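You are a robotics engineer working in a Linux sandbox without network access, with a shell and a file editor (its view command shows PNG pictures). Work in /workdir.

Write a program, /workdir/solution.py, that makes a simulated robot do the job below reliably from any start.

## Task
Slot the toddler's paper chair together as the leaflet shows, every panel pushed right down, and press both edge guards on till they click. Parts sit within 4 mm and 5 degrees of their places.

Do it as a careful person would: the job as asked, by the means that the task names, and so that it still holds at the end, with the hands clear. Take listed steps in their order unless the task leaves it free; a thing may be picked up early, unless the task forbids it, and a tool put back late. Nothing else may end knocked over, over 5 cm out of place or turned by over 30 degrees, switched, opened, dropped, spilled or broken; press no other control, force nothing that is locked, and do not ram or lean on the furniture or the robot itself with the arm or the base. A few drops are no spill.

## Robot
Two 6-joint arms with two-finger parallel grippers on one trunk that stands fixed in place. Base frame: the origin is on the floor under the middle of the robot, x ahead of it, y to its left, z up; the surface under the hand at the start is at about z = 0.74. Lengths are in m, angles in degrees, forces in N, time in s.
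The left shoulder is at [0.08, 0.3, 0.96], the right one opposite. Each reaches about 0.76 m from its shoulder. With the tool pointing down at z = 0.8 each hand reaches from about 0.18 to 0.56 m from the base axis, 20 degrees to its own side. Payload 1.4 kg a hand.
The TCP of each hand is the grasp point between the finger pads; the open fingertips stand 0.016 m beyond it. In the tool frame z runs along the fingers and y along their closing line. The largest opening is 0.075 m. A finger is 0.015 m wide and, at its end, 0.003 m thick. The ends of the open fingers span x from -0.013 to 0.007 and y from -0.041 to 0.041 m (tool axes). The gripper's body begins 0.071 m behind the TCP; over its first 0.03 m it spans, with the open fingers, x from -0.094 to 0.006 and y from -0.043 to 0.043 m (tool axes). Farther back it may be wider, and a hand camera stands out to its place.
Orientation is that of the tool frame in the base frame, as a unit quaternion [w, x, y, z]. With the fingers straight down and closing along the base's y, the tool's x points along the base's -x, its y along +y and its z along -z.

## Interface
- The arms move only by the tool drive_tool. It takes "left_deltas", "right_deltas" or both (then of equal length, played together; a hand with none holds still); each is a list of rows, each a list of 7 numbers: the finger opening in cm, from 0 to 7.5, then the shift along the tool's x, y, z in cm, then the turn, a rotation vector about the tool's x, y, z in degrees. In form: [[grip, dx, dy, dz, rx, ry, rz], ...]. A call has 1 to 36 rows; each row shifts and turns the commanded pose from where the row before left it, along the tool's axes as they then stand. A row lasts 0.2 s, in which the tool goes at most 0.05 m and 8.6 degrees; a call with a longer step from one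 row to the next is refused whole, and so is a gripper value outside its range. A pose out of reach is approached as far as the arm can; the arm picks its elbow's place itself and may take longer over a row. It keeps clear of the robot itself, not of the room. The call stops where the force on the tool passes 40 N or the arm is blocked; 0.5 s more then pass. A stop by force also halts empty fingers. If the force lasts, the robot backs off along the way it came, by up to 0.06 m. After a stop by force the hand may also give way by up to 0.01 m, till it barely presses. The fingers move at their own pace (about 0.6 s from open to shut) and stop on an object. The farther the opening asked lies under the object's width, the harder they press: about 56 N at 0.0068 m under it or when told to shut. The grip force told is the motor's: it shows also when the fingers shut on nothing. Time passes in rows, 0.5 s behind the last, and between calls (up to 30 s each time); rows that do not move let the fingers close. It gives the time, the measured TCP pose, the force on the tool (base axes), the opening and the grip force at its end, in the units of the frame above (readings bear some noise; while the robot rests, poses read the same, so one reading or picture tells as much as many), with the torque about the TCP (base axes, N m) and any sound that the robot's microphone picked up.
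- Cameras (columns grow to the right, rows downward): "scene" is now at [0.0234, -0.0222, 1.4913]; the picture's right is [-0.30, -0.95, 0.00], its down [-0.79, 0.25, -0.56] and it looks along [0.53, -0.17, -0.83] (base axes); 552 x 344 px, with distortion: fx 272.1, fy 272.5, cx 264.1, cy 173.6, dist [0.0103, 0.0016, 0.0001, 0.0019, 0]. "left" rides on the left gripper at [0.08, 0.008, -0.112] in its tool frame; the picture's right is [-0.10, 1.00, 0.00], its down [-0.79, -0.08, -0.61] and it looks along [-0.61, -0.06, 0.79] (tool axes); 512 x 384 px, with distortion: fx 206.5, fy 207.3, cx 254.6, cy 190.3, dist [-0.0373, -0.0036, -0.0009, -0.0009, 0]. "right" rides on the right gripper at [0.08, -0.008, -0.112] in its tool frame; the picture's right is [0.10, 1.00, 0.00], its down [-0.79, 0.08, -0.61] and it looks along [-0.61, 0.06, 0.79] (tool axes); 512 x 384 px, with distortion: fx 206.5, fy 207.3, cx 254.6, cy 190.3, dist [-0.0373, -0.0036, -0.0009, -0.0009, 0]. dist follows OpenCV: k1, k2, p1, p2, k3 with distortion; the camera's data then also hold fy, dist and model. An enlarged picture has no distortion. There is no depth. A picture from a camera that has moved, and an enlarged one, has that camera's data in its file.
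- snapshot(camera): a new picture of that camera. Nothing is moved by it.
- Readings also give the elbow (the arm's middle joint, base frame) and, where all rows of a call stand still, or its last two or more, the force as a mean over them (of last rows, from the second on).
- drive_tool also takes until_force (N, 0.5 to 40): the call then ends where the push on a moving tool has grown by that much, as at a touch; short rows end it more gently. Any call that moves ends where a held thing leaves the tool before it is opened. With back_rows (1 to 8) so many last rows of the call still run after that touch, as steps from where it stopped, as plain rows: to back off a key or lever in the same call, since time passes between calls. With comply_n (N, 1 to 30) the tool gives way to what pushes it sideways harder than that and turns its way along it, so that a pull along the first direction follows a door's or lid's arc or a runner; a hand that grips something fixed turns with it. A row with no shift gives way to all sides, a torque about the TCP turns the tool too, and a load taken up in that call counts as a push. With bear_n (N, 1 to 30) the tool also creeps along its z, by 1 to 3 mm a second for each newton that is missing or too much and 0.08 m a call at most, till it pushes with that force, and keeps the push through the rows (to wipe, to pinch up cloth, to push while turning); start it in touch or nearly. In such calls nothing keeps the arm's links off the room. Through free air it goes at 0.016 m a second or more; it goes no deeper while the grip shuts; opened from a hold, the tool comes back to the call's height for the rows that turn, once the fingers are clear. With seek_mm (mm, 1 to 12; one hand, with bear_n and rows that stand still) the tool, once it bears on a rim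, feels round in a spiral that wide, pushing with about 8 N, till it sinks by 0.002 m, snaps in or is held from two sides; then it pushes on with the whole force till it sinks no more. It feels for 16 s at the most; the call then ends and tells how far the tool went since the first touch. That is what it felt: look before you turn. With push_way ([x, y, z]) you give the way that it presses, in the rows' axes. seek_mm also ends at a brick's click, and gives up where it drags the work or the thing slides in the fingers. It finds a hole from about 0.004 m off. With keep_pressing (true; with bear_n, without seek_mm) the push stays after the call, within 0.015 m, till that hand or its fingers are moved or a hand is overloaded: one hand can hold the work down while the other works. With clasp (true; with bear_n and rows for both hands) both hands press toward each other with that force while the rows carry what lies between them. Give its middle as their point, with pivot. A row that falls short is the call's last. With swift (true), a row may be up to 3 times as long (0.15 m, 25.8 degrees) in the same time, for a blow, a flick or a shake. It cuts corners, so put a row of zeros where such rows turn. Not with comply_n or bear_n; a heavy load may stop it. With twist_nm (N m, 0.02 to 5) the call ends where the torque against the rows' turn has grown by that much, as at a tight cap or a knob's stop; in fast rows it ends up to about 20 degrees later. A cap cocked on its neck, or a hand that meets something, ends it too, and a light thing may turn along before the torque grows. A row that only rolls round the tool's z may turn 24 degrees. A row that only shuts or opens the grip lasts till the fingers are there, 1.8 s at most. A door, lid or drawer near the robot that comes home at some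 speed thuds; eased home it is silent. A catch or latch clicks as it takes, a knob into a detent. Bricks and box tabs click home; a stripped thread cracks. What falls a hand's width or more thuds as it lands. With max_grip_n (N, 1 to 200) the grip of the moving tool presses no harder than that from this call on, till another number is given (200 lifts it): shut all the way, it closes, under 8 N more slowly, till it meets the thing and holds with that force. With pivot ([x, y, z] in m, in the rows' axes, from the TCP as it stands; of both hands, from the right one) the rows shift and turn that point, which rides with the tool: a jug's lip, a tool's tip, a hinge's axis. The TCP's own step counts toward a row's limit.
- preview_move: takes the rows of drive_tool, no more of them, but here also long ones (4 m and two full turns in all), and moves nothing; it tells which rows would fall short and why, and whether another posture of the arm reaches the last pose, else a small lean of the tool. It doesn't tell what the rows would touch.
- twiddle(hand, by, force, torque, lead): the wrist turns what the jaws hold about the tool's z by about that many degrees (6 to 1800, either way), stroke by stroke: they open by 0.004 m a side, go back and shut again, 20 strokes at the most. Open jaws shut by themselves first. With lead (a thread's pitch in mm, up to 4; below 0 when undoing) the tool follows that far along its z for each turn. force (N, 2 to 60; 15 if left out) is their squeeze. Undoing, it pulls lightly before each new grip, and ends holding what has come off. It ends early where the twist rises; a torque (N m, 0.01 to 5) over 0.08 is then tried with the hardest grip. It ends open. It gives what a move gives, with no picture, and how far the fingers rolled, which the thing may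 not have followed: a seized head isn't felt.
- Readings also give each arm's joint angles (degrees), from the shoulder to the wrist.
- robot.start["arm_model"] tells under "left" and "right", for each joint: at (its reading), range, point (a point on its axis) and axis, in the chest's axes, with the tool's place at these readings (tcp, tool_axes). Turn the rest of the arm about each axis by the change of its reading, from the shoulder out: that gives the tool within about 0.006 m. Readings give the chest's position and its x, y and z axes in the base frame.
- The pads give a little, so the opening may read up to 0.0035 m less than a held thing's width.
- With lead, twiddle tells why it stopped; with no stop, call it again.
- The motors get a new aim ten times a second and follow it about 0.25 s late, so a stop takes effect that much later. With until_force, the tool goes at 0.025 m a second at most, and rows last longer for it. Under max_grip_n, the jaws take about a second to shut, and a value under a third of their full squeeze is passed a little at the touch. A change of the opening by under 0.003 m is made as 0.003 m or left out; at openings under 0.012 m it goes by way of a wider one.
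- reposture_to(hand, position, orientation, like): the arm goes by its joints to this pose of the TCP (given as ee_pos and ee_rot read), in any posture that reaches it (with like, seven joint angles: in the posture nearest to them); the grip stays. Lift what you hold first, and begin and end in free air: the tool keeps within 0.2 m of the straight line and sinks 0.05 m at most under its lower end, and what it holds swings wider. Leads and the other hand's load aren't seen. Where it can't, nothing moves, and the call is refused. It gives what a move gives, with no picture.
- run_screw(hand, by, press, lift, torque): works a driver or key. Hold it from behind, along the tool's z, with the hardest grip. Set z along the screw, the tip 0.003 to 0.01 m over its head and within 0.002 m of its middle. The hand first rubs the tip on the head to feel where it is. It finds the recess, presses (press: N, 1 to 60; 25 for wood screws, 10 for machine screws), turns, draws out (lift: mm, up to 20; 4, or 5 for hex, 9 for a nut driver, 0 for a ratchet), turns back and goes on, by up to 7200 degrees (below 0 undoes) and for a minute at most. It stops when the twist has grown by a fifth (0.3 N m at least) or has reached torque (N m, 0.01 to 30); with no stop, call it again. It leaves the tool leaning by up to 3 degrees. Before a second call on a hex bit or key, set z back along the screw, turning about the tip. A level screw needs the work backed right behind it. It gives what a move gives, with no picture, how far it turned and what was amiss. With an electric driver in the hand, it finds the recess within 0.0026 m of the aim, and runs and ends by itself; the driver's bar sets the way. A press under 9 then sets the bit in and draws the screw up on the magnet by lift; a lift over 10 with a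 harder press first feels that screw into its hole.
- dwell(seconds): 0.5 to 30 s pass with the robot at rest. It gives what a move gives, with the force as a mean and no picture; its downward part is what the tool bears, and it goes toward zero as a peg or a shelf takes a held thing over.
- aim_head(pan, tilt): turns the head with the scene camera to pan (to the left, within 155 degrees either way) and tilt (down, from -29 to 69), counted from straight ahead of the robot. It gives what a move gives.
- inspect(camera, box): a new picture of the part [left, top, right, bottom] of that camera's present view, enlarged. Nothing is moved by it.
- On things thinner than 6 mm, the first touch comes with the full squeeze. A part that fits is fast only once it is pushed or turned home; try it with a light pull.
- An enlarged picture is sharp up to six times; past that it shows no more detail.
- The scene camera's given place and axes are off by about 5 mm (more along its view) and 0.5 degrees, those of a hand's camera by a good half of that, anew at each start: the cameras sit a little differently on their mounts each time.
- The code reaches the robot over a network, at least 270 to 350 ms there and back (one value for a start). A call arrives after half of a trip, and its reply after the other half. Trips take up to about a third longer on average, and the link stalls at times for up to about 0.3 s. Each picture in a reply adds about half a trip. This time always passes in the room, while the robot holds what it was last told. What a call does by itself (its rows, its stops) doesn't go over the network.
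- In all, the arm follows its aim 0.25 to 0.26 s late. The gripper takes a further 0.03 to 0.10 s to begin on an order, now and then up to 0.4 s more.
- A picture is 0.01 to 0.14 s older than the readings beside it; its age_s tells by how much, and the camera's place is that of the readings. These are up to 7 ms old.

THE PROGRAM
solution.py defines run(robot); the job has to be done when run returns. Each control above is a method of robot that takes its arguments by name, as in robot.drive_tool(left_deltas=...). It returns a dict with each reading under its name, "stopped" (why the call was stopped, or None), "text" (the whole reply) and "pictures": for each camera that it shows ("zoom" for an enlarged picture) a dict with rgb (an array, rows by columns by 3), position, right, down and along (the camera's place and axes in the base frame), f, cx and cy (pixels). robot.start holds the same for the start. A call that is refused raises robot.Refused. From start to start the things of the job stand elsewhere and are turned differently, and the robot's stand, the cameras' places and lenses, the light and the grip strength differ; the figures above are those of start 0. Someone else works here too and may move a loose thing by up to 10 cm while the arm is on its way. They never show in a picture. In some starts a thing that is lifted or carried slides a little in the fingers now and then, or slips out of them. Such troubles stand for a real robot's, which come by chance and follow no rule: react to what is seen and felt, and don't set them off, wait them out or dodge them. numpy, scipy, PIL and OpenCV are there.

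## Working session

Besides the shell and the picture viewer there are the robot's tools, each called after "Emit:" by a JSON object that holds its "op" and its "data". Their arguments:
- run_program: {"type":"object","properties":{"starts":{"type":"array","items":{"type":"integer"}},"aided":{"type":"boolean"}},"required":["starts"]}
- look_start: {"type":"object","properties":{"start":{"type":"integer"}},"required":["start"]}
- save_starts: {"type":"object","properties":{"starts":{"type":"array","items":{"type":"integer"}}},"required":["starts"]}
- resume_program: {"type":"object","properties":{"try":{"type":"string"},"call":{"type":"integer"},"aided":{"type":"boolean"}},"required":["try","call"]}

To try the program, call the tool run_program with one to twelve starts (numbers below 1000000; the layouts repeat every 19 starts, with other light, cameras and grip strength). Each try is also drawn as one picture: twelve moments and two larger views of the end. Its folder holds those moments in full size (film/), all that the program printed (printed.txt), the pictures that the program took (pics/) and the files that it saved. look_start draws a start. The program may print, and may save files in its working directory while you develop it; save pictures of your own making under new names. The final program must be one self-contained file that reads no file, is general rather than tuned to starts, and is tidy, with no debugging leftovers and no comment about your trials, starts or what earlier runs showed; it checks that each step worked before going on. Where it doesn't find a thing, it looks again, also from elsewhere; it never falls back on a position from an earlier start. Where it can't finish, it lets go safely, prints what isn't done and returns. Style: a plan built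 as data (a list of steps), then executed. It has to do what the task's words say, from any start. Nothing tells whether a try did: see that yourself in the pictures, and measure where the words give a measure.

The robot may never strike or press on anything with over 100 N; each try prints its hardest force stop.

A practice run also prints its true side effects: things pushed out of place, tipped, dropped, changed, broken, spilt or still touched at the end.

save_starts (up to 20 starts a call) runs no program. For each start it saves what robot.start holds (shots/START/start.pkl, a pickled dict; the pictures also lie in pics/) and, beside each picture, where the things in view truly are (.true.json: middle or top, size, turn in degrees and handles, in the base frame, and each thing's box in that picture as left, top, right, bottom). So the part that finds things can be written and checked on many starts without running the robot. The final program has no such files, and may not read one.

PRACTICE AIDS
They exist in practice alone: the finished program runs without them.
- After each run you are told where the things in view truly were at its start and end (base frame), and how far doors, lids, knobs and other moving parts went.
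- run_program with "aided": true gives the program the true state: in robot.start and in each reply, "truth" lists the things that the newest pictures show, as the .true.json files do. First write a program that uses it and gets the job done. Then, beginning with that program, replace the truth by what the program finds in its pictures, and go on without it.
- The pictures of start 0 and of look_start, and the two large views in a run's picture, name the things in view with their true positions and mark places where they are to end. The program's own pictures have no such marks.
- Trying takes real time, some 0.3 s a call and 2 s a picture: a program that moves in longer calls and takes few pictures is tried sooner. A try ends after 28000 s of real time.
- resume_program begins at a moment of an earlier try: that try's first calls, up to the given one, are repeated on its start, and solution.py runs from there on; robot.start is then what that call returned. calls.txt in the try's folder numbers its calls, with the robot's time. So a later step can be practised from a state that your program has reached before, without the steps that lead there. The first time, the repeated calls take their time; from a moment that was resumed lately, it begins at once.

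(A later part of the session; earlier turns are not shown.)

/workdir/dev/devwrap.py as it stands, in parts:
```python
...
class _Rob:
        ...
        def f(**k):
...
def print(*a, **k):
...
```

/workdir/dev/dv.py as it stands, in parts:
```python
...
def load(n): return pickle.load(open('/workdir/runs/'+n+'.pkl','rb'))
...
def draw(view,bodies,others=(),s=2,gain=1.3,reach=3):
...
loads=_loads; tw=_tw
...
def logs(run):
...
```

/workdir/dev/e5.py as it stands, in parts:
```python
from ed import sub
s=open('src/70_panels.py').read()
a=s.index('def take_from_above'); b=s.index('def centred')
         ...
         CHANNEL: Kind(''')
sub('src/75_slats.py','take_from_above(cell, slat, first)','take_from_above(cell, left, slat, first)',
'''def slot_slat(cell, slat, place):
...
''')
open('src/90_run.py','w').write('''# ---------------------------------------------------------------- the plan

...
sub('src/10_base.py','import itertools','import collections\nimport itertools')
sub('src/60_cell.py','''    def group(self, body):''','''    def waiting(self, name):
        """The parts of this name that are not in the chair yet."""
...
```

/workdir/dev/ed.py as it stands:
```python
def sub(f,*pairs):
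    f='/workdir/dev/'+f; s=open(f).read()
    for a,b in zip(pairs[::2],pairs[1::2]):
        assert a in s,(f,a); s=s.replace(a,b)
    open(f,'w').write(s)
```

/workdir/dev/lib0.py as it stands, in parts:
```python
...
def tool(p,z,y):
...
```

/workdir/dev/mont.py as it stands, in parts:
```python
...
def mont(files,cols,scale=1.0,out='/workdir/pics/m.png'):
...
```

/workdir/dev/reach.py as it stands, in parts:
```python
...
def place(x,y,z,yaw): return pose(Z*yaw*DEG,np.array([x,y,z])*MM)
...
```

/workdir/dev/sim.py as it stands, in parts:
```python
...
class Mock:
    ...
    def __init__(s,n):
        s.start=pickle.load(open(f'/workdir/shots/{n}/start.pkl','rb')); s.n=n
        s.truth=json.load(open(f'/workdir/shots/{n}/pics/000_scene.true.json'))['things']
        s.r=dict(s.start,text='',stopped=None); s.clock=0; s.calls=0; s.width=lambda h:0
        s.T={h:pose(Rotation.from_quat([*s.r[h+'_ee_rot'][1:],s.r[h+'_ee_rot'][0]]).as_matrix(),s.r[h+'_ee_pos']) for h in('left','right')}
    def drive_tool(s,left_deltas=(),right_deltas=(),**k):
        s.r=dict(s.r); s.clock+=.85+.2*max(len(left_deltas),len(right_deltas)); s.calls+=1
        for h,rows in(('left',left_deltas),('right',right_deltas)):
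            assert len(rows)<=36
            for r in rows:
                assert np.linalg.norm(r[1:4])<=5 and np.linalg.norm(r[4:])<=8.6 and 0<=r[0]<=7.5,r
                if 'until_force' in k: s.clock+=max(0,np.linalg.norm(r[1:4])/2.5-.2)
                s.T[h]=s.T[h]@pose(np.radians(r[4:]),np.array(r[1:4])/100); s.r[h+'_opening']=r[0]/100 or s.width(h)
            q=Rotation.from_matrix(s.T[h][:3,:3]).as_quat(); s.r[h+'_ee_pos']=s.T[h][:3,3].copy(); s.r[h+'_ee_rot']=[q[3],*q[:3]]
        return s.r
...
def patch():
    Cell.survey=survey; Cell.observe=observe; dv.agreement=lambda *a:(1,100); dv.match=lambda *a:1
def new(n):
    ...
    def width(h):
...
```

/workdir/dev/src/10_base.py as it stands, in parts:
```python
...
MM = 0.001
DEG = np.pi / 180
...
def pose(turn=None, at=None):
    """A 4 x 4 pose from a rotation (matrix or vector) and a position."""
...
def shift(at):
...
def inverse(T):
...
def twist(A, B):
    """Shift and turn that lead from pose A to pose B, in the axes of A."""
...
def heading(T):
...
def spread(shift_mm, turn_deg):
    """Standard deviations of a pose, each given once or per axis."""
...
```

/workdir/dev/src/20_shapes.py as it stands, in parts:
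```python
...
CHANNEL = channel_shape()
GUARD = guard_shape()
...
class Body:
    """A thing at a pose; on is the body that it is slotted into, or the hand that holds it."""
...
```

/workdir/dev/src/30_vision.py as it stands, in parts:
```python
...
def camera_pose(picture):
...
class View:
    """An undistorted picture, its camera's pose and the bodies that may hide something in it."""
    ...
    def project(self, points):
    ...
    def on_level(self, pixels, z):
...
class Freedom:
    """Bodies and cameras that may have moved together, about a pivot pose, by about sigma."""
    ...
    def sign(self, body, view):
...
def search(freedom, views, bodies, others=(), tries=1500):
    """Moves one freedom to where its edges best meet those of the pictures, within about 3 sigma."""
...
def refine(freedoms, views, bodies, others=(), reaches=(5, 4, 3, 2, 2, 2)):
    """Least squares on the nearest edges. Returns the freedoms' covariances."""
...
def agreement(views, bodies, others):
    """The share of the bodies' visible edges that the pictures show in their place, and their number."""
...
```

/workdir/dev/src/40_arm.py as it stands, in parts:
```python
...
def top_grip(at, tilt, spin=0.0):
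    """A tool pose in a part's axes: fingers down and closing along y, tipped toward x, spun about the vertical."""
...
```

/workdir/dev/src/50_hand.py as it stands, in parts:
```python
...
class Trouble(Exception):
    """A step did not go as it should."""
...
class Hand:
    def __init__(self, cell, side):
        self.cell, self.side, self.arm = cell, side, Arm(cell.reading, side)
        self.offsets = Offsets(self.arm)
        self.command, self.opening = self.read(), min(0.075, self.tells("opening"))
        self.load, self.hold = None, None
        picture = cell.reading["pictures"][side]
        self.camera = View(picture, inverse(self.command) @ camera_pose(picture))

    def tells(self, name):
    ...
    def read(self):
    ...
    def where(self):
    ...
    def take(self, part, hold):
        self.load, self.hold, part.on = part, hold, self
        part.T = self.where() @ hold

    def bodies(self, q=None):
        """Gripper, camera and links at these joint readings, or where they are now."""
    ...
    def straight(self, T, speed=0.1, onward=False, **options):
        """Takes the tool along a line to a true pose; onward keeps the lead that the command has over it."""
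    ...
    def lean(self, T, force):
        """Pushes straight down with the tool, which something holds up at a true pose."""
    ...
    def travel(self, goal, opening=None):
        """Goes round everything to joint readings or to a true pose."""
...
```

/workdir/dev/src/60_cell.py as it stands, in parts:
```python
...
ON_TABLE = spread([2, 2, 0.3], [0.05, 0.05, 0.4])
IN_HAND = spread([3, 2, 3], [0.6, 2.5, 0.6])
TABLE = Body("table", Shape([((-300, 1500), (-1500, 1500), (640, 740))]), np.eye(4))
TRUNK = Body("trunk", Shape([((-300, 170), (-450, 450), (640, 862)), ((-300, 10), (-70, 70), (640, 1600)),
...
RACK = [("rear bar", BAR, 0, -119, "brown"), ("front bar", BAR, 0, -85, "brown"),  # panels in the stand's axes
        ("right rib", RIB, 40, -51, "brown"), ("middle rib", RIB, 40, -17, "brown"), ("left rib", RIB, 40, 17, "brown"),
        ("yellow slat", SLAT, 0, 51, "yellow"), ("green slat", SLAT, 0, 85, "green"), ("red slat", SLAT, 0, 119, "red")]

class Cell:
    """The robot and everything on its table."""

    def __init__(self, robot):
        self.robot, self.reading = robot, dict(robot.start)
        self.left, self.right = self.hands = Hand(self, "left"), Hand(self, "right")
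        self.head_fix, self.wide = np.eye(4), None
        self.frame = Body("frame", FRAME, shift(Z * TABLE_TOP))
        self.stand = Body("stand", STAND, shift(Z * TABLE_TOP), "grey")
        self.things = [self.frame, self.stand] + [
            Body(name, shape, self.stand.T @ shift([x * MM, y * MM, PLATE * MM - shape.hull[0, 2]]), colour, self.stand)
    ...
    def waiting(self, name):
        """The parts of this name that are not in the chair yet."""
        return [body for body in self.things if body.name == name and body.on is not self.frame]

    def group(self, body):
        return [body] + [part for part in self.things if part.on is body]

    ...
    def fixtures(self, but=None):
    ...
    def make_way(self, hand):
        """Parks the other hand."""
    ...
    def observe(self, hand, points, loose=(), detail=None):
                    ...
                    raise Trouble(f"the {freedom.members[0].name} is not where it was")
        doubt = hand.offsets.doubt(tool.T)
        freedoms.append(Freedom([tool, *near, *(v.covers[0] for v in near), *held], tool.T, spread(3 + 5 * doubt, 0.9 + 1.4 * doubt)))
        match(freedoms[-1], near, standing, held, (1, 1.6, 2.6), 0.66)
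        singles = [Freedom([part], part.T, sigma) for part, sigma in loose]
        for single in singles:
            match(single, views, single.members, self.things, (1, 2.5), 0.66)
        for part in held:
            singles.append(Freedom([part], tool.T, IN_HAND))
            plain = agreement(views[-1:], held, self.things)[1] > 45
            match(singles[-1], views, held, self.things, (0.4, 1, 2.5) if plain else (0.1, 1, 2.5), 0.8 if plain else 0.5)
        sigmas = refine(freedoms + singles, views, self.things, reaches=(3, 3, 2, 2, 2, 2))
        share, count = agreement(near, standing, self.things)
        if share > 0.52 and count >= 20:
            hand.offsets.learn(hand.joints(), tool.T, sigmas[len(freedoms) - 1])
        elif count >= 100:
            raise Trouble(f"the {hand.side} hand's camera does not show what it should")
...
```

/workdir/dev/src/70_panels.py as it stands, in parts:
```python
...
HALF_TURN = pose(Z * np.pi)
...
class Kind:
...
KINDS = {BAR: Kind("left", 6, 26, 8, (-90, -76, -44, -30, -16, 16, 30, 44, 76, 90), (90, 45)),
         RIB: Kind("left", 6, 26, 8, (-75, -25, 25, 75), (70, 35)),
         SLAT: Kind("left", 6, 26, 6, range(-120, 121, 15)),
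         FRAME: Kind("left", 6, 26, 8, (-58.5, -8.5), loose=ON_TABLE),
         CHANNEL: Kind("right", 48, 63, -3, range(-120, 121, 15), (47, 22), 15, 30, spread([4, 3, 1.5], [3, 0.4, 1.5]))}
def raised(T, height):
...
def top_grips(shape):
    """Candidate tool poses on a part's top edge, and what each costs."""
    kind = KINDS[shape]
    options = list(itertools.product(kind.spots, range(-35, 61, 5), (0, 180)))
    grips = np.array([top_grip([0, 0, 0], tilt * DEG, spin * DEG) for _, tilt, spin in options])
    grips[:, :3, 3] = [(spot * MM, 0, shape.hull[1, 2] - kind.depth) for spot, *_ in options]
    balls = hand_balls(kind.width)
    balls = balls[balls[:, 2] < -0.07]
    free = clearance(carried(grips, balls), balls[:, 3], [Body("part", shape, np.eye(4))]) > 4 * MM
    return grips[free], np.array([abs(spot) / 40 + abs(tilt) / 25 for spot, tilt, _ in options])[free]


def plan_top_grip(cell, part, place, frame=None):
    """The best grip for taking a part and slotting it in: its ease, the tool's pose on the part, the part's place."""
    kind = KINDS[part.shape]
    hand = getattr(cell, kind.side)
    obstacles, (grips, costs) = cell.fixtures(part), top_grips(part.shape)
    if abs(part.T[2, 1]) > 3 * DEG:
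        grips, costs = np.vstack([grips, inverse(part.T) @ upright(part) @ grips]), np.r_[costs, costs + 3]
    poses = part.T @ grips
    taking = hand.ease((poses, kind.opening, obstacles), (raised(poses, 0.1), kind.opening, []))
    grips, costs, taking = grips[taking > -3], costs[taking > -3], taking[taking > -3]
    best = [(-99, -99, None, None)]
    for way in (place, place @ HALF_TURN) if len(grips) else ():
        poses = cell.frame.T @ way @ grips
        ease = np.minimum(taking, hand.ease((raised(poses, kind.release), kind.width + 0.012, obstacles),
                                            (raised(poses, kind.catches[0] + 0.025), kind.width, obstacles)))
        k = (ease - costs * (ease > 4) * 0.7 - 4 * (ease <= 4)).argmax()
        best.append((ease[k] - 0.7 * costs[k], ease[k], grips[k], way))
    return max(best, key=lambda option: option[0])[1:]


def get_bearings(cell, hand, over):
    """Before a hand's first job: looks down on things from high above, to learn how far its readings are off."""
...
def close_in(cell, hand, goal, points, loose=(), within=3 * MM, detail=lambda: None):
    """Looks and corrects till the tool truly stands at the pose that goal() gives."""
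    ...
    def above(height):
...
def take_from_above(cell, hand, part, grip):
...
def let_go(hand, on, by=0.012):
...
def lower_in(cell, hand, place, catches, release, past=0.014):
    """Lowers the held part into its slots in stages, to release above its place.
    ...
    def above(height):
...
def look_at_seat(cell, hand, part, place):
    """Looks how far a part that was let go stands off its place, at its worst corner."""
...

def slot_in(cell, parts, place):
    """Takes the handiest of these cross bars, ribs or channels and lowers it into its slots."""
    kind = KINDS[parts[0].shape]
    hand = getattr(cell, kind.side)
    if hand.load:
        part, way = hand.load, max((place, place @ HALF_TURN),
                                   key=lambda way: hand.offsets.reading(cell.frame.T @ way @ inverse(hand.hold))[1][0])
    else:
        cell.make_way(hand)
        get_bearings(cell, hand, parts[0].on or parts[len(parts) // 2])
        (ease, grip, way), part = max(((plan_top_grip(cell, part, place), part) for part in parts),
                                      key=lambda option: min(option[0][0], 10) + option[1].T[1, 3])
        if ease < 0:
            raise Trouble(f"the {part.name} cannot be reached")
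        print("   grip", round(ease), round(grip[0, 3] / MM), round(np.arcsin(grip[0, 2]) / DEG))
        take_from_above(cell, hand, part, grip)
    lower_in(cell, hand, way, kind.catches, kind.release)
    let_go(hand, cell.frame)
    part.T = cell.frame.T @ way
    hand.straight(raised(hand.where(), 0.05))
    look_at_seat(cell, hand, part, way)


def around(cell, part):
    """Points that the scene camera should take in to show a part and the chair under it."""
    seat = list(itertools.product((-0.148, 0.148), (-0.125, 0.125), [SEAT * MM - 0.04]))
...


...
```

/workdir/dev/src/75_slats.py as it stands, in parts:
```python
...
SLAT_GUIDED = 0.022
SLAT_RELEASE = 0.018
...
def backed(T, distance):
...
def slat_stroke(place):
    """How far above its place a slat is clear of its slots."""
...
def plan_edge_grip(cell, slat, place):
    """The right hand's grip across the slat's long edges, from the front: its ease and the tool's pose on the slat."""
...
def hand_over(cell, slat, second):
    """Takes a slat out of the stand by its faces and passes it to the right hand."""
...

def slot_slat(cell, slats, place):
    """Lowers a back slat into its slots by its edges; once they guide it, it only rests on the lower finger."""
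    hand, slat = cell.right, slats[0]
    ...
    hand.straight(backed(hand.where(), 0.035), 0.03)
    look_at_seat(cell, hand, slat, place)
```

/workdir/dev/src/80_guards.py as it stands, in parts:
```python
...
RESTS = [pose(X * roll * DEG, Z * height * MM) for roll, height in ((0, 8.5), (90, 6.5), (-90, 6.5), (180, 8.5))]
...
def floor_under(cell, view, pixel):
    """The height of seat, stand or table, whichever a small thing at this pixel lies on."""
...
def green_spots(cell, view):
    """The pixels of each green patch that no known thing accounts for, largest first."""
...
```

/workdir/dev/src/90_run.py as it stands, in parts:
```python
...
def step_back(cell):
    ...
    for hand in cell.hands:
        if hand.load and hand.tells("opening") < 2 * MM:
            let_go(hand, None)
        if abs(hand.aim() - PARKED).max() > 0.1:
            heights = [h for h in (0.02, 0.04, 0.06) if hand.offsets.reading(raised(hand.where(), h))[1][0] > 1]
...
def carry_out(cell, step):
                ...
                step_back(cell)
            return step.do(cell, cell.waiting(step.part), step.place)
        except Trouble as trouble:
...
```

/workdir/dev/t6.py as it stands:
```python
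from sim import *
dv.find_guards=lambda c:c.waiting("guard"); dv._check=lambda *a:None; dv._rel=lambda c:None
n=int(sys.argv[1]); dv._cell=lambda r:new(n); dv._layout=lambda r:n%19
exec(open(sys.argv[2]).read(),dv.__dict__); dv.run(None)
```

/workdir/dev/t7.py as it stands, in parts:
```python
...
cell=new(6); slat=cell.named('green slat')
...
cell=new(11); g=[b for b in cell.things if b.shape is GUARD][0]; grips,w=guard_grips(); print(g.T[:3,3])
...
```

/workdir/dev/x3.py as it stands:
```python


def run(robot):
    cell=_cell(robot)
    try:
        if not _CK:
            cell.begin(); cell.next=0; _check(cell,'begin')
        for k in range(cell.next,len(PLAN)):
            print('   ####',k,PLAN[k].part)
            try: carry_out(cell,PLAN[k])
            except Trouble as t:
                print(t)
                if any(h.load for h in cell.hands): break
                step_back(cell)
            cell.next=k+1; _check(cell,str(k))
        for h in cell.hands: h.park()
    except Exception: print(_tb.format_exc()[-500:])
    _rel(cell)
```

View /workdir/pics/m.png

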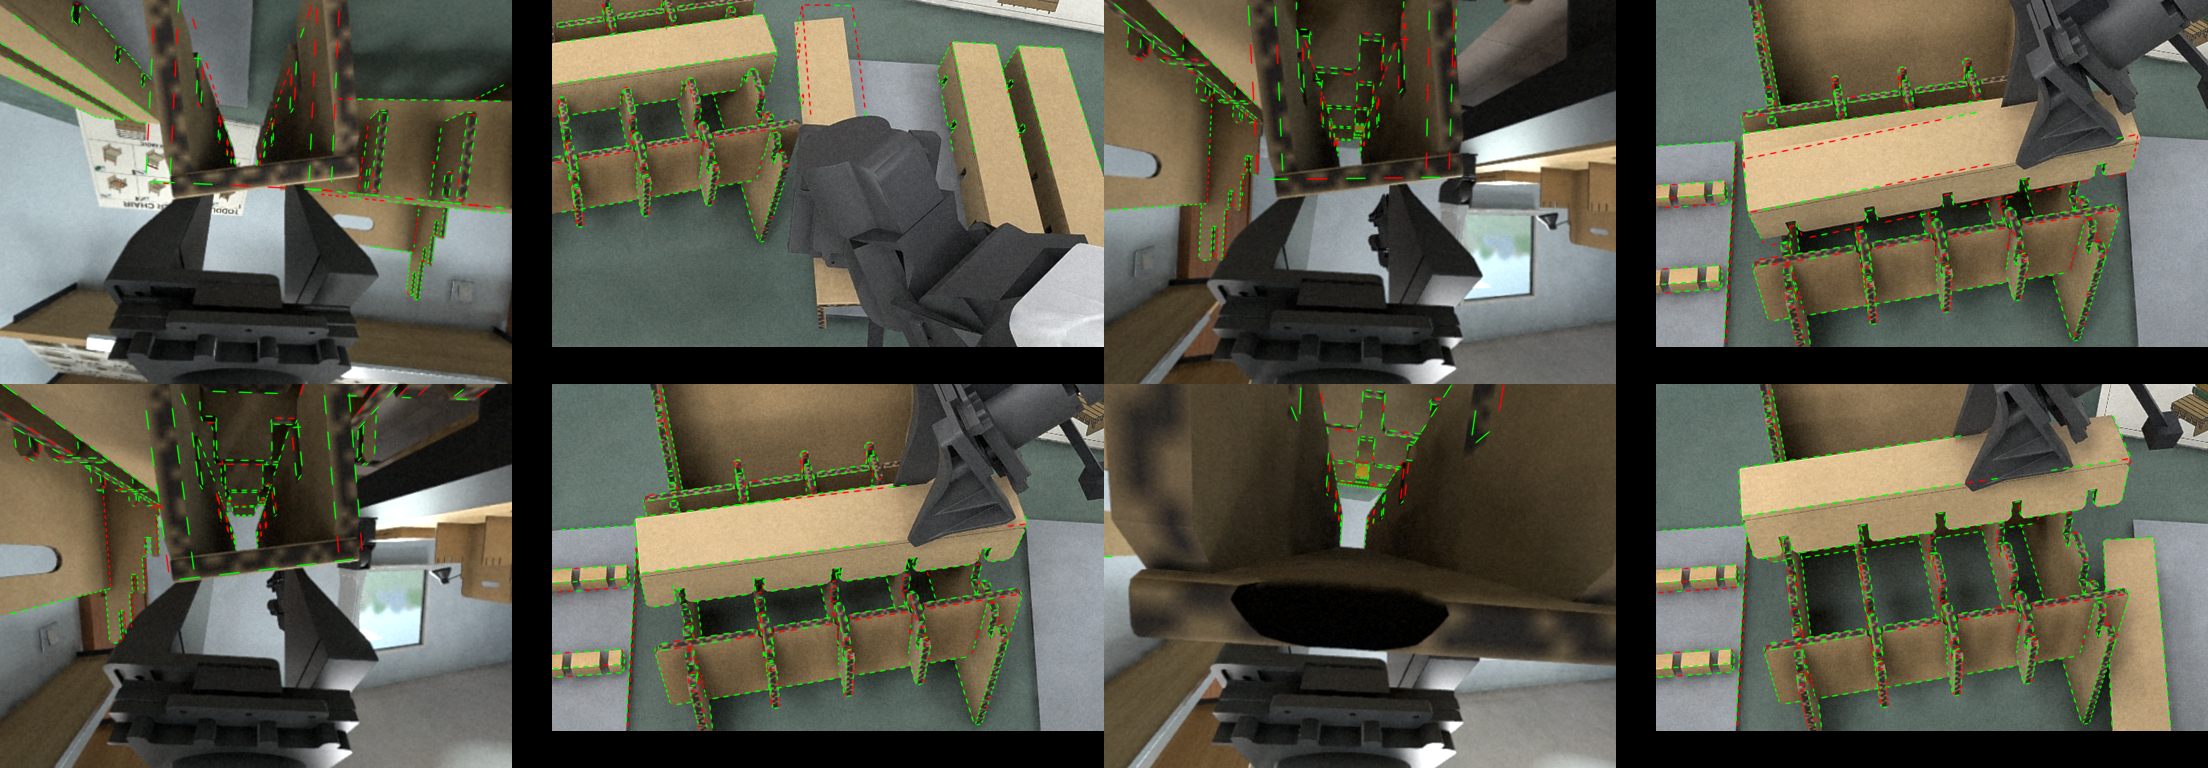

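```bash
cd /workdir/dev; python3 - <<'E'
from ed import sub
sub('src/60_cell.py',
'IN_HAND = spread([3, 2, 3], [0.6, 2.5, 0.6])\n','IN_HAND = spread([3, 2, 3], [0.6, 2.5, 0.6]), spread([3, 2, 3], [2.2, 2.5, 1])  # thin things, wide things\n',
'Freedom([part], tool.T, IN_HAND)','Freedom([part], tool.T, IN_HAND[hand.width > 0.02])',
'''            if hand.load:
                hand.load.T = hand.where() @ hand.hold
''','''            if hand.load:
                hand.load.T = hand.where() @ hand.hold
                if hand.tells("opening") < hand.width - 3.5 * MM:
                    part, part.on, hand.load, hand.command = hand.load, None, None, hand.read()
                    raise Trouble(f"the {part.name} slipped out of the {hand.side} hand")
''')
sub('src/50_hand.py','self.load, self.hold = None, None','self.load, self.hold, self.width = None, None, 0.0',
'self.load, self.hold, part.on = part, hold, self','self.load, self.hold, self.width, part.on = part, hold, float(self.tells("opening")), self')
sub('src/70_panels.py',
'''    balls = balls[balls[:, 2] < -0.07]
''','''    balls = balls[balls[:, 2] < -0.07]
    balls[-1, 3] += 0.015
''',
'''def slot_in(cell''','''def press_down(cell, part):
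    """Presses with closed fingers on the top of a part, toward its higher end."""
    options = list(itertools.product((25, 75, 100), (-20, -10, 0, 10, 20, 30, 65, 75, 85), (90, -90)))
    top, end = part.shape.hull[1, 2], np.sign(part.T[2, 0]) or 1
    touches = np.array([top_grip([end * spot * MM, 0, top], tilt * DEG, spin * DEG)
                        @ shift([0.002, 0, -0.015] if tilt < 45 else [-0.005, 0, -0.007]) for spot, tilt, spin in options])
    poses, costs = part.T @ touches, np.array([abs(tilt) / 30 - spot / 40 for spot, tilt, _ in options])
    ease = np.array([hand.ease((raised(poses, 0.04), 0, []), (poses, 0, cell.fixtures(part))) for hand in cell.hands])
    h, k = np.unravel_index((ease - costs * (ease > 4) - 4 * (ease <= 4)).argmax(), ease.shape)
    if ease[h, k] < 0:
        raise Trouble(f"the top of the {part.name} cannot be reached")
    hand, touch = cell.hands[h], poses[k]
    cell.make_way(hand)
    hand.travel(raised(touch, 0.04), 0)
    close_in(cell, hand, lambda: raised(touch, 0.02), lambda: around(cell, part))
    for height in (0.008, -0.006):
        hand.straight(raised(touch, height), onward=True)
    for force in (4, 8, 0):
        hand.lean(raised(touch, (hand.where() - touch)[2, 3]), force)
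    hand.straight(raised(hand.where(), 0.04))
    return hand


def see_home(cell, hand, part, place):
    """Makes sure that a part is right down in its slots."""
    for _ in range(3):
        if look_at_seat(cell, hand, part, place) < 3 * MM:
            return
        hand = press_down(cell, part)
    raise Trouble(f"the {part.name} does not go right down")


def slot_in(cell''',
'''    look_at_seat(cell, hand, part, way)
''','''    see_home(cell, hand, part, way)
''')
sub('src/75_slats.py','look_at_seat(cell, hand, slat, place)','see_home(cell, hand, slat, place)')
E
sed -n '/^def look_at_seat/,/^def press/p' src/70_panels.py
```

```text
def look_at_seat(cell, hand, part, place):
    """Looks how far a part that was let go stands off its place, at its worst corner."""
    part.T = cell.frame.T @ place
    views = cell.observe(hand, around(cell, part))
    share = match(Freedom([part], part.T, SEATED_SPREAD), views, [part], cell.things, (0.3, 1, 3), 0.8)
    print("   seated", round(share, 2), (twist(cell.frame.T @ place, part.T) * [1e3, 1e3, 1e3, 57, 57, 57]).round(1))
    if share < 0.5:
        raise Trouble(f"the {part.name} is not in its place")
    return abs(part.corners() - apply(cell.frame.T @ place, part.shape.corners))[:, 2].max()


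def press_down(cell, part):
```

```bash
cd /workdir/dev; python3 - <<'E'
from ed import sub
sub('src/60_cell.py',
'''    def group(self, body):''','''    def placed(self, name, place):
        """The part of this name that was let go at a place in the chair, if there is one."""
        return next((part for part in self.group(self.frame) if part.name == name
                     and np.linalg.norm((part.T - self.frame.T @ place)[:2, 3]) < 0.02), None)

    def group(self, body):''')
s=open('src/70_panels.py').read()
a=s.index('def slot_in'); b=s.index('def around')
s=s[:a]+'''def fetch(cell, hand, parts, place):
    """Takes the handiest of these parts from above."""
    cell.make_way(hand)
    get_bearings(cell, hand, parts[0].on or parts[len(parts) // 2])
    (ease, grip), part = max(((plan_top_grip(cell, part, place), part) for part in parts),
                             key=lambda option: min(option[0][0], 6) + 100 * option[1].T[1, 3])
    if ease < 0:
        raise Trouble(f"the {part.name} cannot be reached")
    print("   grip", round(ease), round(grip[0, 3] / MM), round(np.arcsin(grip[0, 2]) / DEG), round(np.arcsin(grip[1, 2]) / DEG))
    take_from_above(cell, hand, part, grip)


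def slot_in(cell, name, place):
    """Lowers a cross bar, rib or channel into its slots."""
    kind = KINDS[SHAPES[name]]
    hand = getattr(cell, kind.side)
    if not cell.placed(name, place):
        if not hand.load:
            fetch(cell, hand, cell.waiting(name), place)
        part = hand.load
        ways = np.array([place, place @ HALF_TURN])
        poses = cell.frame.T @ ways @ inverse(hand.hold)
        way = ways[hand.ease((raised(poses, kind.release), kind.width, cell.fixtures(part)), (raised(poses, 0.07), kind.width, [])).argmax()]
        lower_in(cell, hand, way, kind.catches, kind.release)
        let_go(hand, cell.frame)
        part.T = cell.frame.T @ place
        hand.straight(raised(hand.where(), 0.05))
    see_home(cell, hand, cell.placed(name, place), place)


'''+s[b:]
open('src/70_panels.py','w').write(s)
sub('src/70_panels.py',
'''its ease, the tool's pose on the part, the part's place."""''','''its ease, and the tool's pose on the part."""''',
'def plan_top_grip(cell, part, place, frame=None):','def plan_top_grip(cell, part, place):',
'[(-99, -99, None, None)]','[(-99, -99, None)]','ease[k], grips[k], way))','ease[k], grips[k]))',
'''    if share < 0.5:
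        raise Trouble(f"the {part.name} is not in its place")''','''    if share < 0.5:
        part.on = None
        raise Trouble(f"the {part.name} is not in its place")''')
sub('src/60_cell.py',
'''        return [body for body in self.things if body.name == name and body.on is not self.frame]
''','''        parts = [body for body in self.things if body.name == name and body.on is not self.frame]
        if not parts:
            raise Trouble(f"the {name} is not found")
        return parts
''',
'''

class Cell:''','''SHAPES = {"channel": CHANNEL, **{name: shape for name, shape, *_ in RACK}}


class Cell:''')
s=open('src/75_slats.py').read()
a=s.index('def slot_slat')
s=s[:a]+'''def slot_slat(cell, name, place):
    """Lowers a back slat into its slots by its edges; once they guide it, it only rests on the lower finger."""
    hand = cell.right
    if not cell.placed(name, place):
        slat = cell.waiting(name)[0]
        if not hand.load:
            ease, grip = plan_edge_grip(cell, slat, place)
            print("   edge grip", round(ease, 1), grip[:3, 3].round(3), grip[:3, 2].round(2))
            if ease < 0:
                raise Trouble(f"the place of the {name} cannot be reached")
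            hand_over(cell, slat, grip)
        lower_in(cell, hand, place, [slat_stroke(place)], slat_stroke(place) - SLAT_GUIDED, SLAT_GUIDED)
        let_go(hand, cell.frame, 0.004)
        slat.T = cell.frame.T @ place
        hand.straight(raised(slat.T @ inverse(hand.hold), SLAT_RELEASE), 0.05, onward=True)
        print("   loose", (twist(slat.T, hand.where() @ hand.hold) * [1e3, 1e3, 1e3, 57, 57, 57]).round(1))
        hand.opening += 0.003
        hand.straight(backed(hand.where(), 0.035), 0.03, onward=True)
    see_home(cell, hand, cell.placed(name, place), place)


'''
open('src/75_slats.py','w').write(s)
sub('src/90_run.py','step.do(cell, cell.waiting(step.part), step.place)','step.do(cell, step.part, step.place)',
'''        if hand.load and hand.tells("opening") < 2 * MM:
            let_go(hand, None)
''','')
sub('sim.py','dv.match=lambda *a:1','dv.match=lambda *a:1; dv.find_guards=lambda c:c.waiting("guard")')
E
for n in 6 16; do (python3 t6.py $n x3.py 2>&1 | grep -v "lowered\|seated\|press\|loose\|####" | cut -c1-130 > /tmp/o$n) & done; wait; cat /tmp/o6 /tmp/o16
```

```text
   frame 8.5 [-45.   0.   0.   0.   0.  -4.]
   dragged [0. 0. 0. 0. 0. 0.]
   frame 10.0 False
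   grip 12 -30 35 0
   grip 12 -16 15 0
   grip 12 -25 20 0
   grip 12 -25 15 0
   grip 12 -25 10 0
   grip 12 -15 30 10
channel: the channel slipped out of the right hand
   grip 12 0 35 0
channel: the channel slipped out of the right hand
   grip 12 -45 55 0
channel: the channel slipped out of the right hand
gave up on the channel
   grip 8 -105 45 0
channel: the channel slipped out of the right hand
   grip 12 -90 55 0
channel: the channel slipped out of the right hand
channel: the channel cannot be reached
gave up on the channel
channel: the channel cannot be reached
channel: the channel cannot be reached
channel: the channel cannot be reached
gave up on the channel
channel: the channel cannot be reached
channel: the channel cannot be reached
channel: the channel cannot be reached
gave up on the channel
   edge grip -7.0 [ 0.012 -0.005 -0.   ] [0.5  0.87 0.  ]
green slat: the place of the green slat cannot be reached
   edge grip -7.0 [ 0.012 -0.005 -0.   ] [0.5  0.87 0.  ]
green slat: the place of the green slat cannot be reached
   edge grip -7.0 [ 0.012 -0.005 -0.   ] [0.5  0.87 0.  ]
green slat: the place of the green slat cannot be reached
gave up on the green slat
   edge grip -6.7 [-0.018 -0.005 -0.   ] [0.5  0.87 0.  ]
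yellow slat: the place of the yellow slat cannot be reached
   edge grip -6.7 [-0.018 -0.005 -0.   ] [0.5  0.87 0.  ]
yellow slat: the place of the yellow slat cannot be reached
   edge grip -6.7 [-0.018 -0.005 -0.   ] [0.5  0.87 0.  ]
yellow slat: the place of the yellow slat cannot be reached
gave up on the yellow slat
   edge grip -4.2 [0.03 0.   0.  ] [-0.47  0.81 -0.34]
red slat: the place of the red slat cannot be reached
   edge grip -4.2 [0.03 0.   0.  ] [-0.47  0.81 -0.34]
red slat: the place of the red slat cannot be reached
   edge grip -4.2 [0.03 0.   0.  ] [-0.47  0.81 -0.34]
red slat: the place of the red slat cannot be reached
gave up on the red slat
   move left 0.036 [ 0.   -0.5  -0.87] [-0.115 -0.09   0.166] -80 [0. 1. 0.] 11.8
guard: the left arm finds no clear way
guard: the guard slipped out of the left hand
   move left 0.036 [-0.   -0.77 -0.64] [-0.115  0.09   0.168] 0 [0. 0. 1.] 9.3
guard: the guard slipped out of the left hand
gave up on the guard
   move left 0.013 [ 0.77  0.   -0.64] [0.131 0.12  0.338] 0 [0. 0. 1.] 4.6
   frame 7.5 [-90. -45.   0.   0.   0.   0.]
   dragged [0. 0. 0. 0. 0. 0.]
   frame 10.0 False
   grip 12 -16 30 0
   grip 12 -16 10 0
   grip 12 -25 15 0
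   grip 12 -25 15 0
   grip 12 -25 20 0
   grip 12 -105 20 11
channel: the channel slipped out of the right hand
   grip 12 -30 35 0
channel: the channel slipped out of the right hand
   grip 12 -45 55 0
channel: the channel slipped out of the right hand
gave up on the channel
   grip 12 -75 60 0
channel: the channel slipped out of the right hand
   grip 12 -75 60 0
channel: the channel slipped out of the right hand
channel: the channel cannot be reached
gave up on the channel
channel: the channel cannot be reached
channel: the channel cannot be reached
channel: the channel cannot be reached
gave up on the channel
   grip 10 -30 40 0
channel: the right arm finds no clear way
channel: the channel slipped out of the right hand
   grip 10 -30 40 0
channel: the right arm finds no clear way
gave up on the channel
ll last):
  File "<string>", line 16, in run
  File "/workdir/dev/src/50_hand.py", line 186, in park
    self.travel(PARKED)
    ~~~~~~~~~~~^^^^^^^^
  File "/workdir/dev/src/50_hand.py", line 178, in travel
    stopped = self.play(self.paced(self.route(self.aim(), goal)))
                                   ~~~~~~~~~~^^^^^^^^^^^^^^^^^^
  File "/workdir/dev/src/50_hand.py", line 252, in route
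    raise Trouble(f"the {self.side} arm finds no clear way")
dv.Trouble: the right arm finds no clear way
```

```bash
cd /workdir/dev; python3 - <<'E'
from ed import sub
sub('sim.py',"s.r[h+'_opening']=r[0]/100 or s.width(h)","s.r[h+'_opening']=r[0]/100 or (s.width(h) if s.told[h] else s.r[h+'_opening']); s.told[h]=r[0]","s.clock=0; s.calls=0;","s.clock=0; s.told=dict(left=1,right=1); s.calls=0;")
E
for n in 6 16; do (python3 t6.py $n x3.py 2>&1 | grep -v "lowered\|seated\|press\|loose\|####" | cut -c1-130 > /tmp/o$n) & done; wait; cat /tmp/o6 /tmp/o16
```

```text
   frame 8.5 [-45.   0.   0.   0.   0.  -4.]
   dragged [0. 0. 0. 0. 0. 0.]
   frame 10.0 False
   grip 12 -30 35 0
   grip 12 -16 15 0
   grip 12 -25 20 0
   grip 12 -25 15 0
   grip 12 -25 10 0
   grip 12 -15 30 10
   grip 12 0 20 0
   grip 12 0 30 0
   grip 12 -30 35 0
   edge grip 12.0 [0. 0. 0.] [-0.16  0.93 -0.34]
   edge grip 12.0 [ 0.    -0.003  0.001] [ 0.    0.98 -0.17]
   edge grip 12.0 [ 0.    -0.003  0.001] [ 0.    0.98 -0.17]
   move left 0.013 [-0.34  0.   -0.94] [-0.115 -0.09   0.168] 60 [0. 0. 1.] 6.7
   move right 0.013 [ 0.87  0.   -0.5 ] [ 0.132 -0.12   0.338] 0 [0. 0. 1.] 4.4
   move left 0.013 [-0.34  0.   -0.94] [-0.115  0.09   0.168] 40 [0. 0. 1.] 6.5
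   move left 0.013 [ 0.77  0.   -0.64] [0.131 0.12  0.338] 0 [0. 0. 1.] 4.2
   frame 7.5 [-90. -45.   0.   0.   0.   0.]
   dragged [0. 0. 0. 0. 0. 0.]
   frame 10.0 False
   grip 12 -16 30 0
   grip 12 -16 10 0
   grip 12 -25 15 0
   grip 12 -25 15 0
   grip 12 -25 20 0
   grip 12 -105 20 11
   grip 12 0 25 0
   grip 12 0 35 0
   grip 11 -30 40 0
   edge grip 11.8 [0. 0. 0.] [-0.16  0.93 -0.34]
   edge grip 12.0 [ 0.    -0.003  0.001] [ 0.    0.98 -0.17]
   edge grip 12.0 [ 0.    -0.003  0.001] [ 0.    0.98 -0.17]
   move left 0.036 [ 0.    0.94 -0.34] [-0.115  0.03   0.168] 180 [0. 0. 1.] 7.1
   move right 0.013 [-0.87  0.   -0.5 ] [ 0.132 -0.12   0.338] 180 [0. 0. 1.] 4.3
   move left 0.036 [ 0.   -0.94 -0.34] [-0.06  -0.09   0.168] 60 [0. 0. 1.] 6.7
   move left 0.013 [-0.64  0.   -0.77] [0.132 0.12  0.338] 180 [0. 0. 1.] 4.0
```

```bash
cd /workdir/dev; grep -n "guard" ../runs/011_start24/notes.txt | head -12 | cut -c1-150; python3 - <<'E'
from dv import *
L=logs('011_start24')
print([(n,k.get('box')) for n,name,k,r,c in L if name=='inspect'][-22:])
print([ (t['centre'],t['yaw'],t['tilt']) for t in [r['truth'] for n,name,k,r,c in L if r.get('truth')][-1] if 'guard' in t['name']])
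E
ls ../runs/011_start24/pics/*.png | tail -12
```

```text
103:   #### 13 guard
104:   guard 0.59 [0.366 0.426 0.756] 180 [ 0. -1. -0.]
105:   guard 0.34 [0.375 0.378 0.755] 166 [-0.  1. -0.]
106:   guard 0.31 [0.374 0.379 0.757] 170 [-0.  0. -1.]
107:   guard 0.35 [0.374 0.378 0.757] 166 [ 0.  0. -1.]
108:   guard 0.31 [0.374 0.379 0.758] 170 [-0.  0. -1.]
109:guard: a guard is not found
110:   guard 0.59 [0.366 0.426 0.756] 179 [ 0. -1. -0.]
111:   guard 0.31 [0.374 0.378 0.757] 165 [ 0.  0. -1.]
112:   guard 0.29 [0.374 0.378 0.757] 168 [ 0.  0. -1.]
113:   guard 0.36 [0.374 0.378 0.757] 166 [ 0.  0. -1.]
114:   guard 0.34 [0.374 0.378 0.757] 166 [ 0.  0. -1.]
[(322, [12, 126, 287, 298]), (323, [107, 194, 199, 251]), (325, [115, 86, 365, 242]), (326, [74, 144, 241, 248]), (327, [229, 151, 373, 241]), (328, [72, 175, 222, 269]), (329, [94, 197, 186, 254]), (330, [107, 194, 199, 252]), (331, [141, 141, 353, 273]), (332, [107, 194, 199, 251]), (333, [12, 126, 287, 298]), (334, [107, 194, 199, 251]), (336, [115, 86, 365, 242]), (337, [74, 144, 241, 247]), (338, [229, 151, 373, 241]), (339, [72, 175, 222, 269]), (340, [95, 197, 187, 254]), (341, [108, 194, 200, 251]), (342, [141, 141, 353, 273]), (343, [108, 194, 200, 251]), (344, [12, 127, 287, 298]), (345, [108, 194, 200, 251])]
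[([0.361, 0.424, 0.755], -159.0, 90), ([0.369, 0.375, 0.757], -104.0, 0)]
../runs/011_start24/pics/366_scene.png
../runs/011_start24/pics/367_zoom.png
../runs/011_start24/pics/368_zoom.png
../runs/011_start24/pics/369_zoom.png
../runs/011_start24/pics/370_zoom.png
../runs/011_start24/pics/371_zoom.png
../runs/011_start24/pics/372_zoom.png
../runs/011_start24/pics/373_zoom.png
../runs/011_start24/pics/374_zoom.png
../runs/011_start24/pics/375_zoom.png
../runs/011_start24/pics/376_zoom.png
../runs/011_start24/pics/377_scene.png
```

```bash
cd /workdir/dev; ls ../runs/011_start24/pics/*.png | tr '\n' ' ' | sed 's/..\/runs\/011_start24\/pics\///g' | cut -c1-100; python3 mont.py 3 1.1 ../runs/011_start24/pics/3{70,71,72,73,74,75}_zoom.png; cat ../runs/011_start24/pics/372_zoom.json | head -c 600; ls ../runs/011_start25/pics/*.png | tail -8
```

```text
000_left.png 000_right.png 000_scene.png 003_scene.png 004_zoom.png 005_zoom.png 006_zoom.png 007_zo
{"position": [0.0304, 0.0, 1.4955], "right": [0.0005, -1.0, 0.0], "down": [-0.7976, -0.0004, -0.6031], "along": [0.6031, 0.0003, -0.7976], "f": 1403.6, "cx": 937.3, "cy": -120.0, "age_s": 0.023}../runs/011_start25/pics/636_zoom.png
../runs/011_start25/pics/638_right.png
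../runs/011_start25/pics/639_zoom.png
../runs/011_start25/pics/642_right.png
../runs/011_start25/pics/643_zoom.png
../runs/011_start25/pics/649_right.png
../runs/011_start25/pics/650_zoom.png
../runs/011_start25/pics/686_scene.png
```

View /workdir/pics/m.png

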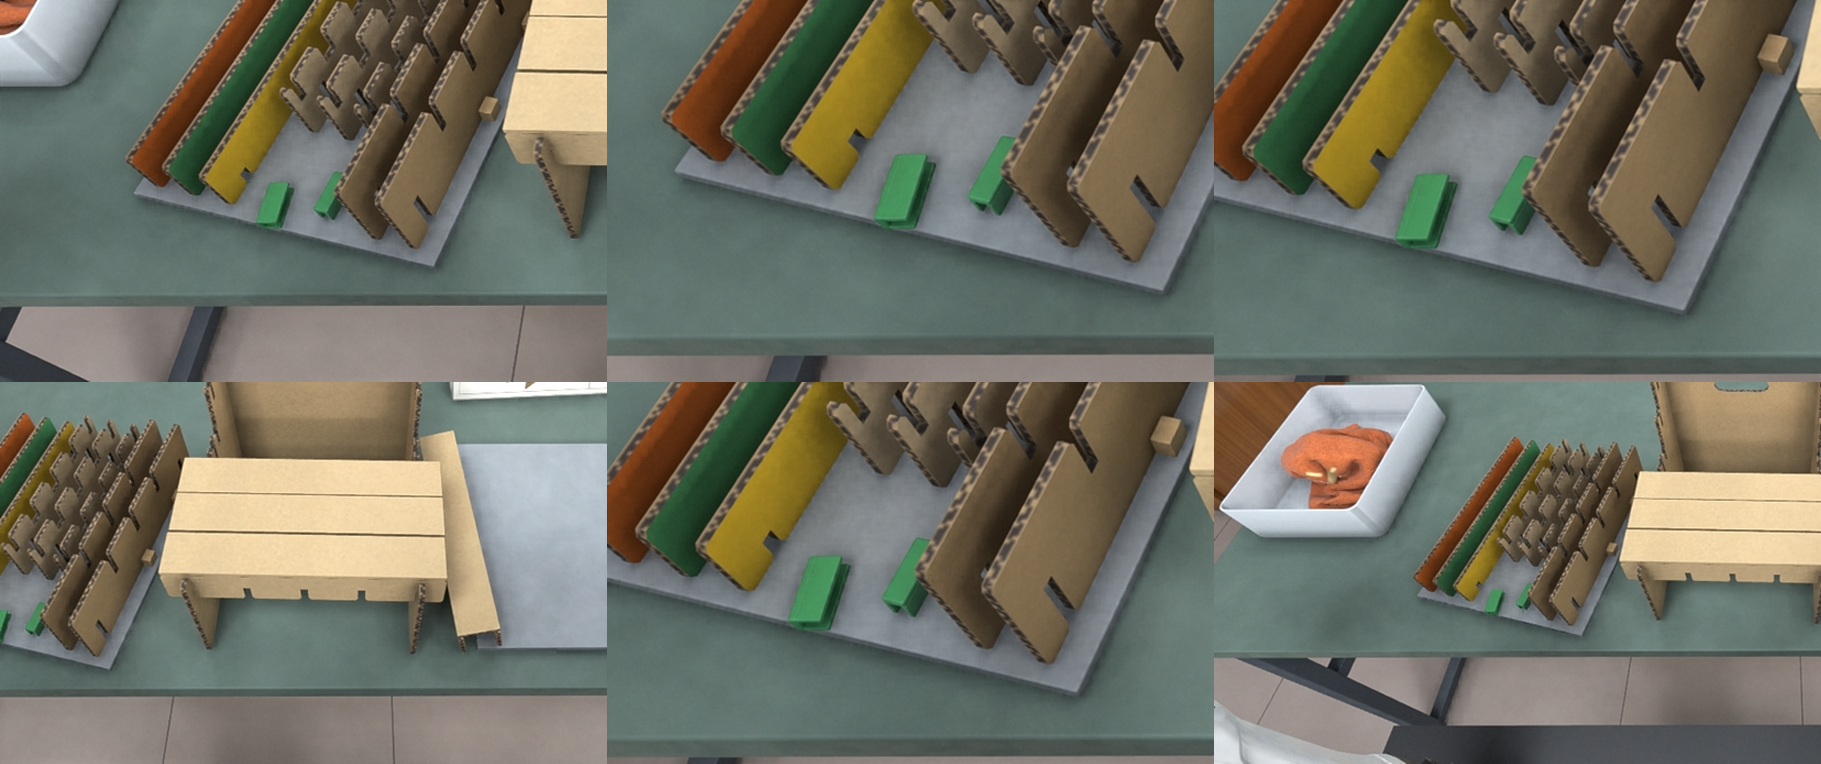

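```bash
cd /workdir/dev; cat > t15.py <<'E'
from dv import *
def picview(run,n,cell):
    p=json.load(open('/workdir/runs/%s/pics/%03d_zoom.json'%(run,n))); p['rgb']=cv2.imread('/workdir/runs/%s/pics/%03d_zoom.png'%(run,n))[...,::-1].copy()
    return View(p,camera_pose(p)@cell.head_fix)
def crop(view,bodies,others,s=5,r=42):
    c=view.project(bodies[0].T[:3,3]).astype(int).clip(r,view.size-r); im=draw(view,bodies,others,s=s,gain=1.5)
    return im[(c[1]-r)*s:(c[1]+r)*s,(c[0]-r)*s:(c[0]+r)*s]
if __name__=='__main__':
  run=sys.argv[1]; cell=loads(open('/workdir/runs/%s/ck_%s.pkl'%(run,sys.argv[2]),'rb').read()); cell.things=[b for b in cell.things if b.shape is not GUARD]; ims=[]
  for n in map(int,sys.argv[3:]):
    view=picview(run,n,cell)
    for pixels in green_spots(cell,view):
        floor = floor_under(cell, view, pixels.mean(0))
        points = view.on_level(pixels, floor + 0.008)[:, :2]
        along = np.linalg.eigh(np.cov(points.T))[1][:, 1]
        for rest in RESTS:
          fits=[]
          for swing in (-15,0,15):
            spot = pose(Z * (np.arctan2(along[1], along[0]) + swing * DEG), [*points.mean(0), floor])
            guard = Body("guard", GUARD, spot @ rest, "green")
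            freedom = Freedom([guard], spot, spread([2, 2, 0.1], [0.05, 0.05, 7]))
            search(freedom, [view], [guard], cell.things, 500)
            refine([freedom], [view], [guard], cell.things, (3, 2, 2))
            fits.append((agreement([view], [guard], cell.things),guard))
          a,g=max(fits,key=lambda f:f[0]); print(np.round(a,2),g.T[:3,3],round(heading(g.T)/DEG),g.T[2,:3].round()); ims.append(crop(view,[g],cell.things))
  mont(ims,4)
E
python3 t15.py 011_start24 13 371
```

```text
[ 0.54 65.  ] [0.365 0.425 0.758] -180 [0. 0. 1.]
[ 0.46 81.  ] [0.366 0.426 0.756] -179 [0. 1. 0.]
[ 0.68 56.  ] [0.366 0.426 0.756] -179 [ 0. -1. -0.]
[ 0.48 75.  ] [0.365 0.425 0.758] 180 [ 0. -0. -1.]
[ 0.31 54.  ] [0.373 0.381 0.758] 178 [-0.  0.  1.]
[ 0.31 55.  ] [0.372 0.38  0.756] -161 [0. 1. 0.]
[ 0.44 39.  ] [0.374 0.378 0.755] 166 [ 0. -1. -0.]
[ 0.54 54.  ] [0.374 0.378 0.757] 165 [ 0.  0. -1.]
```

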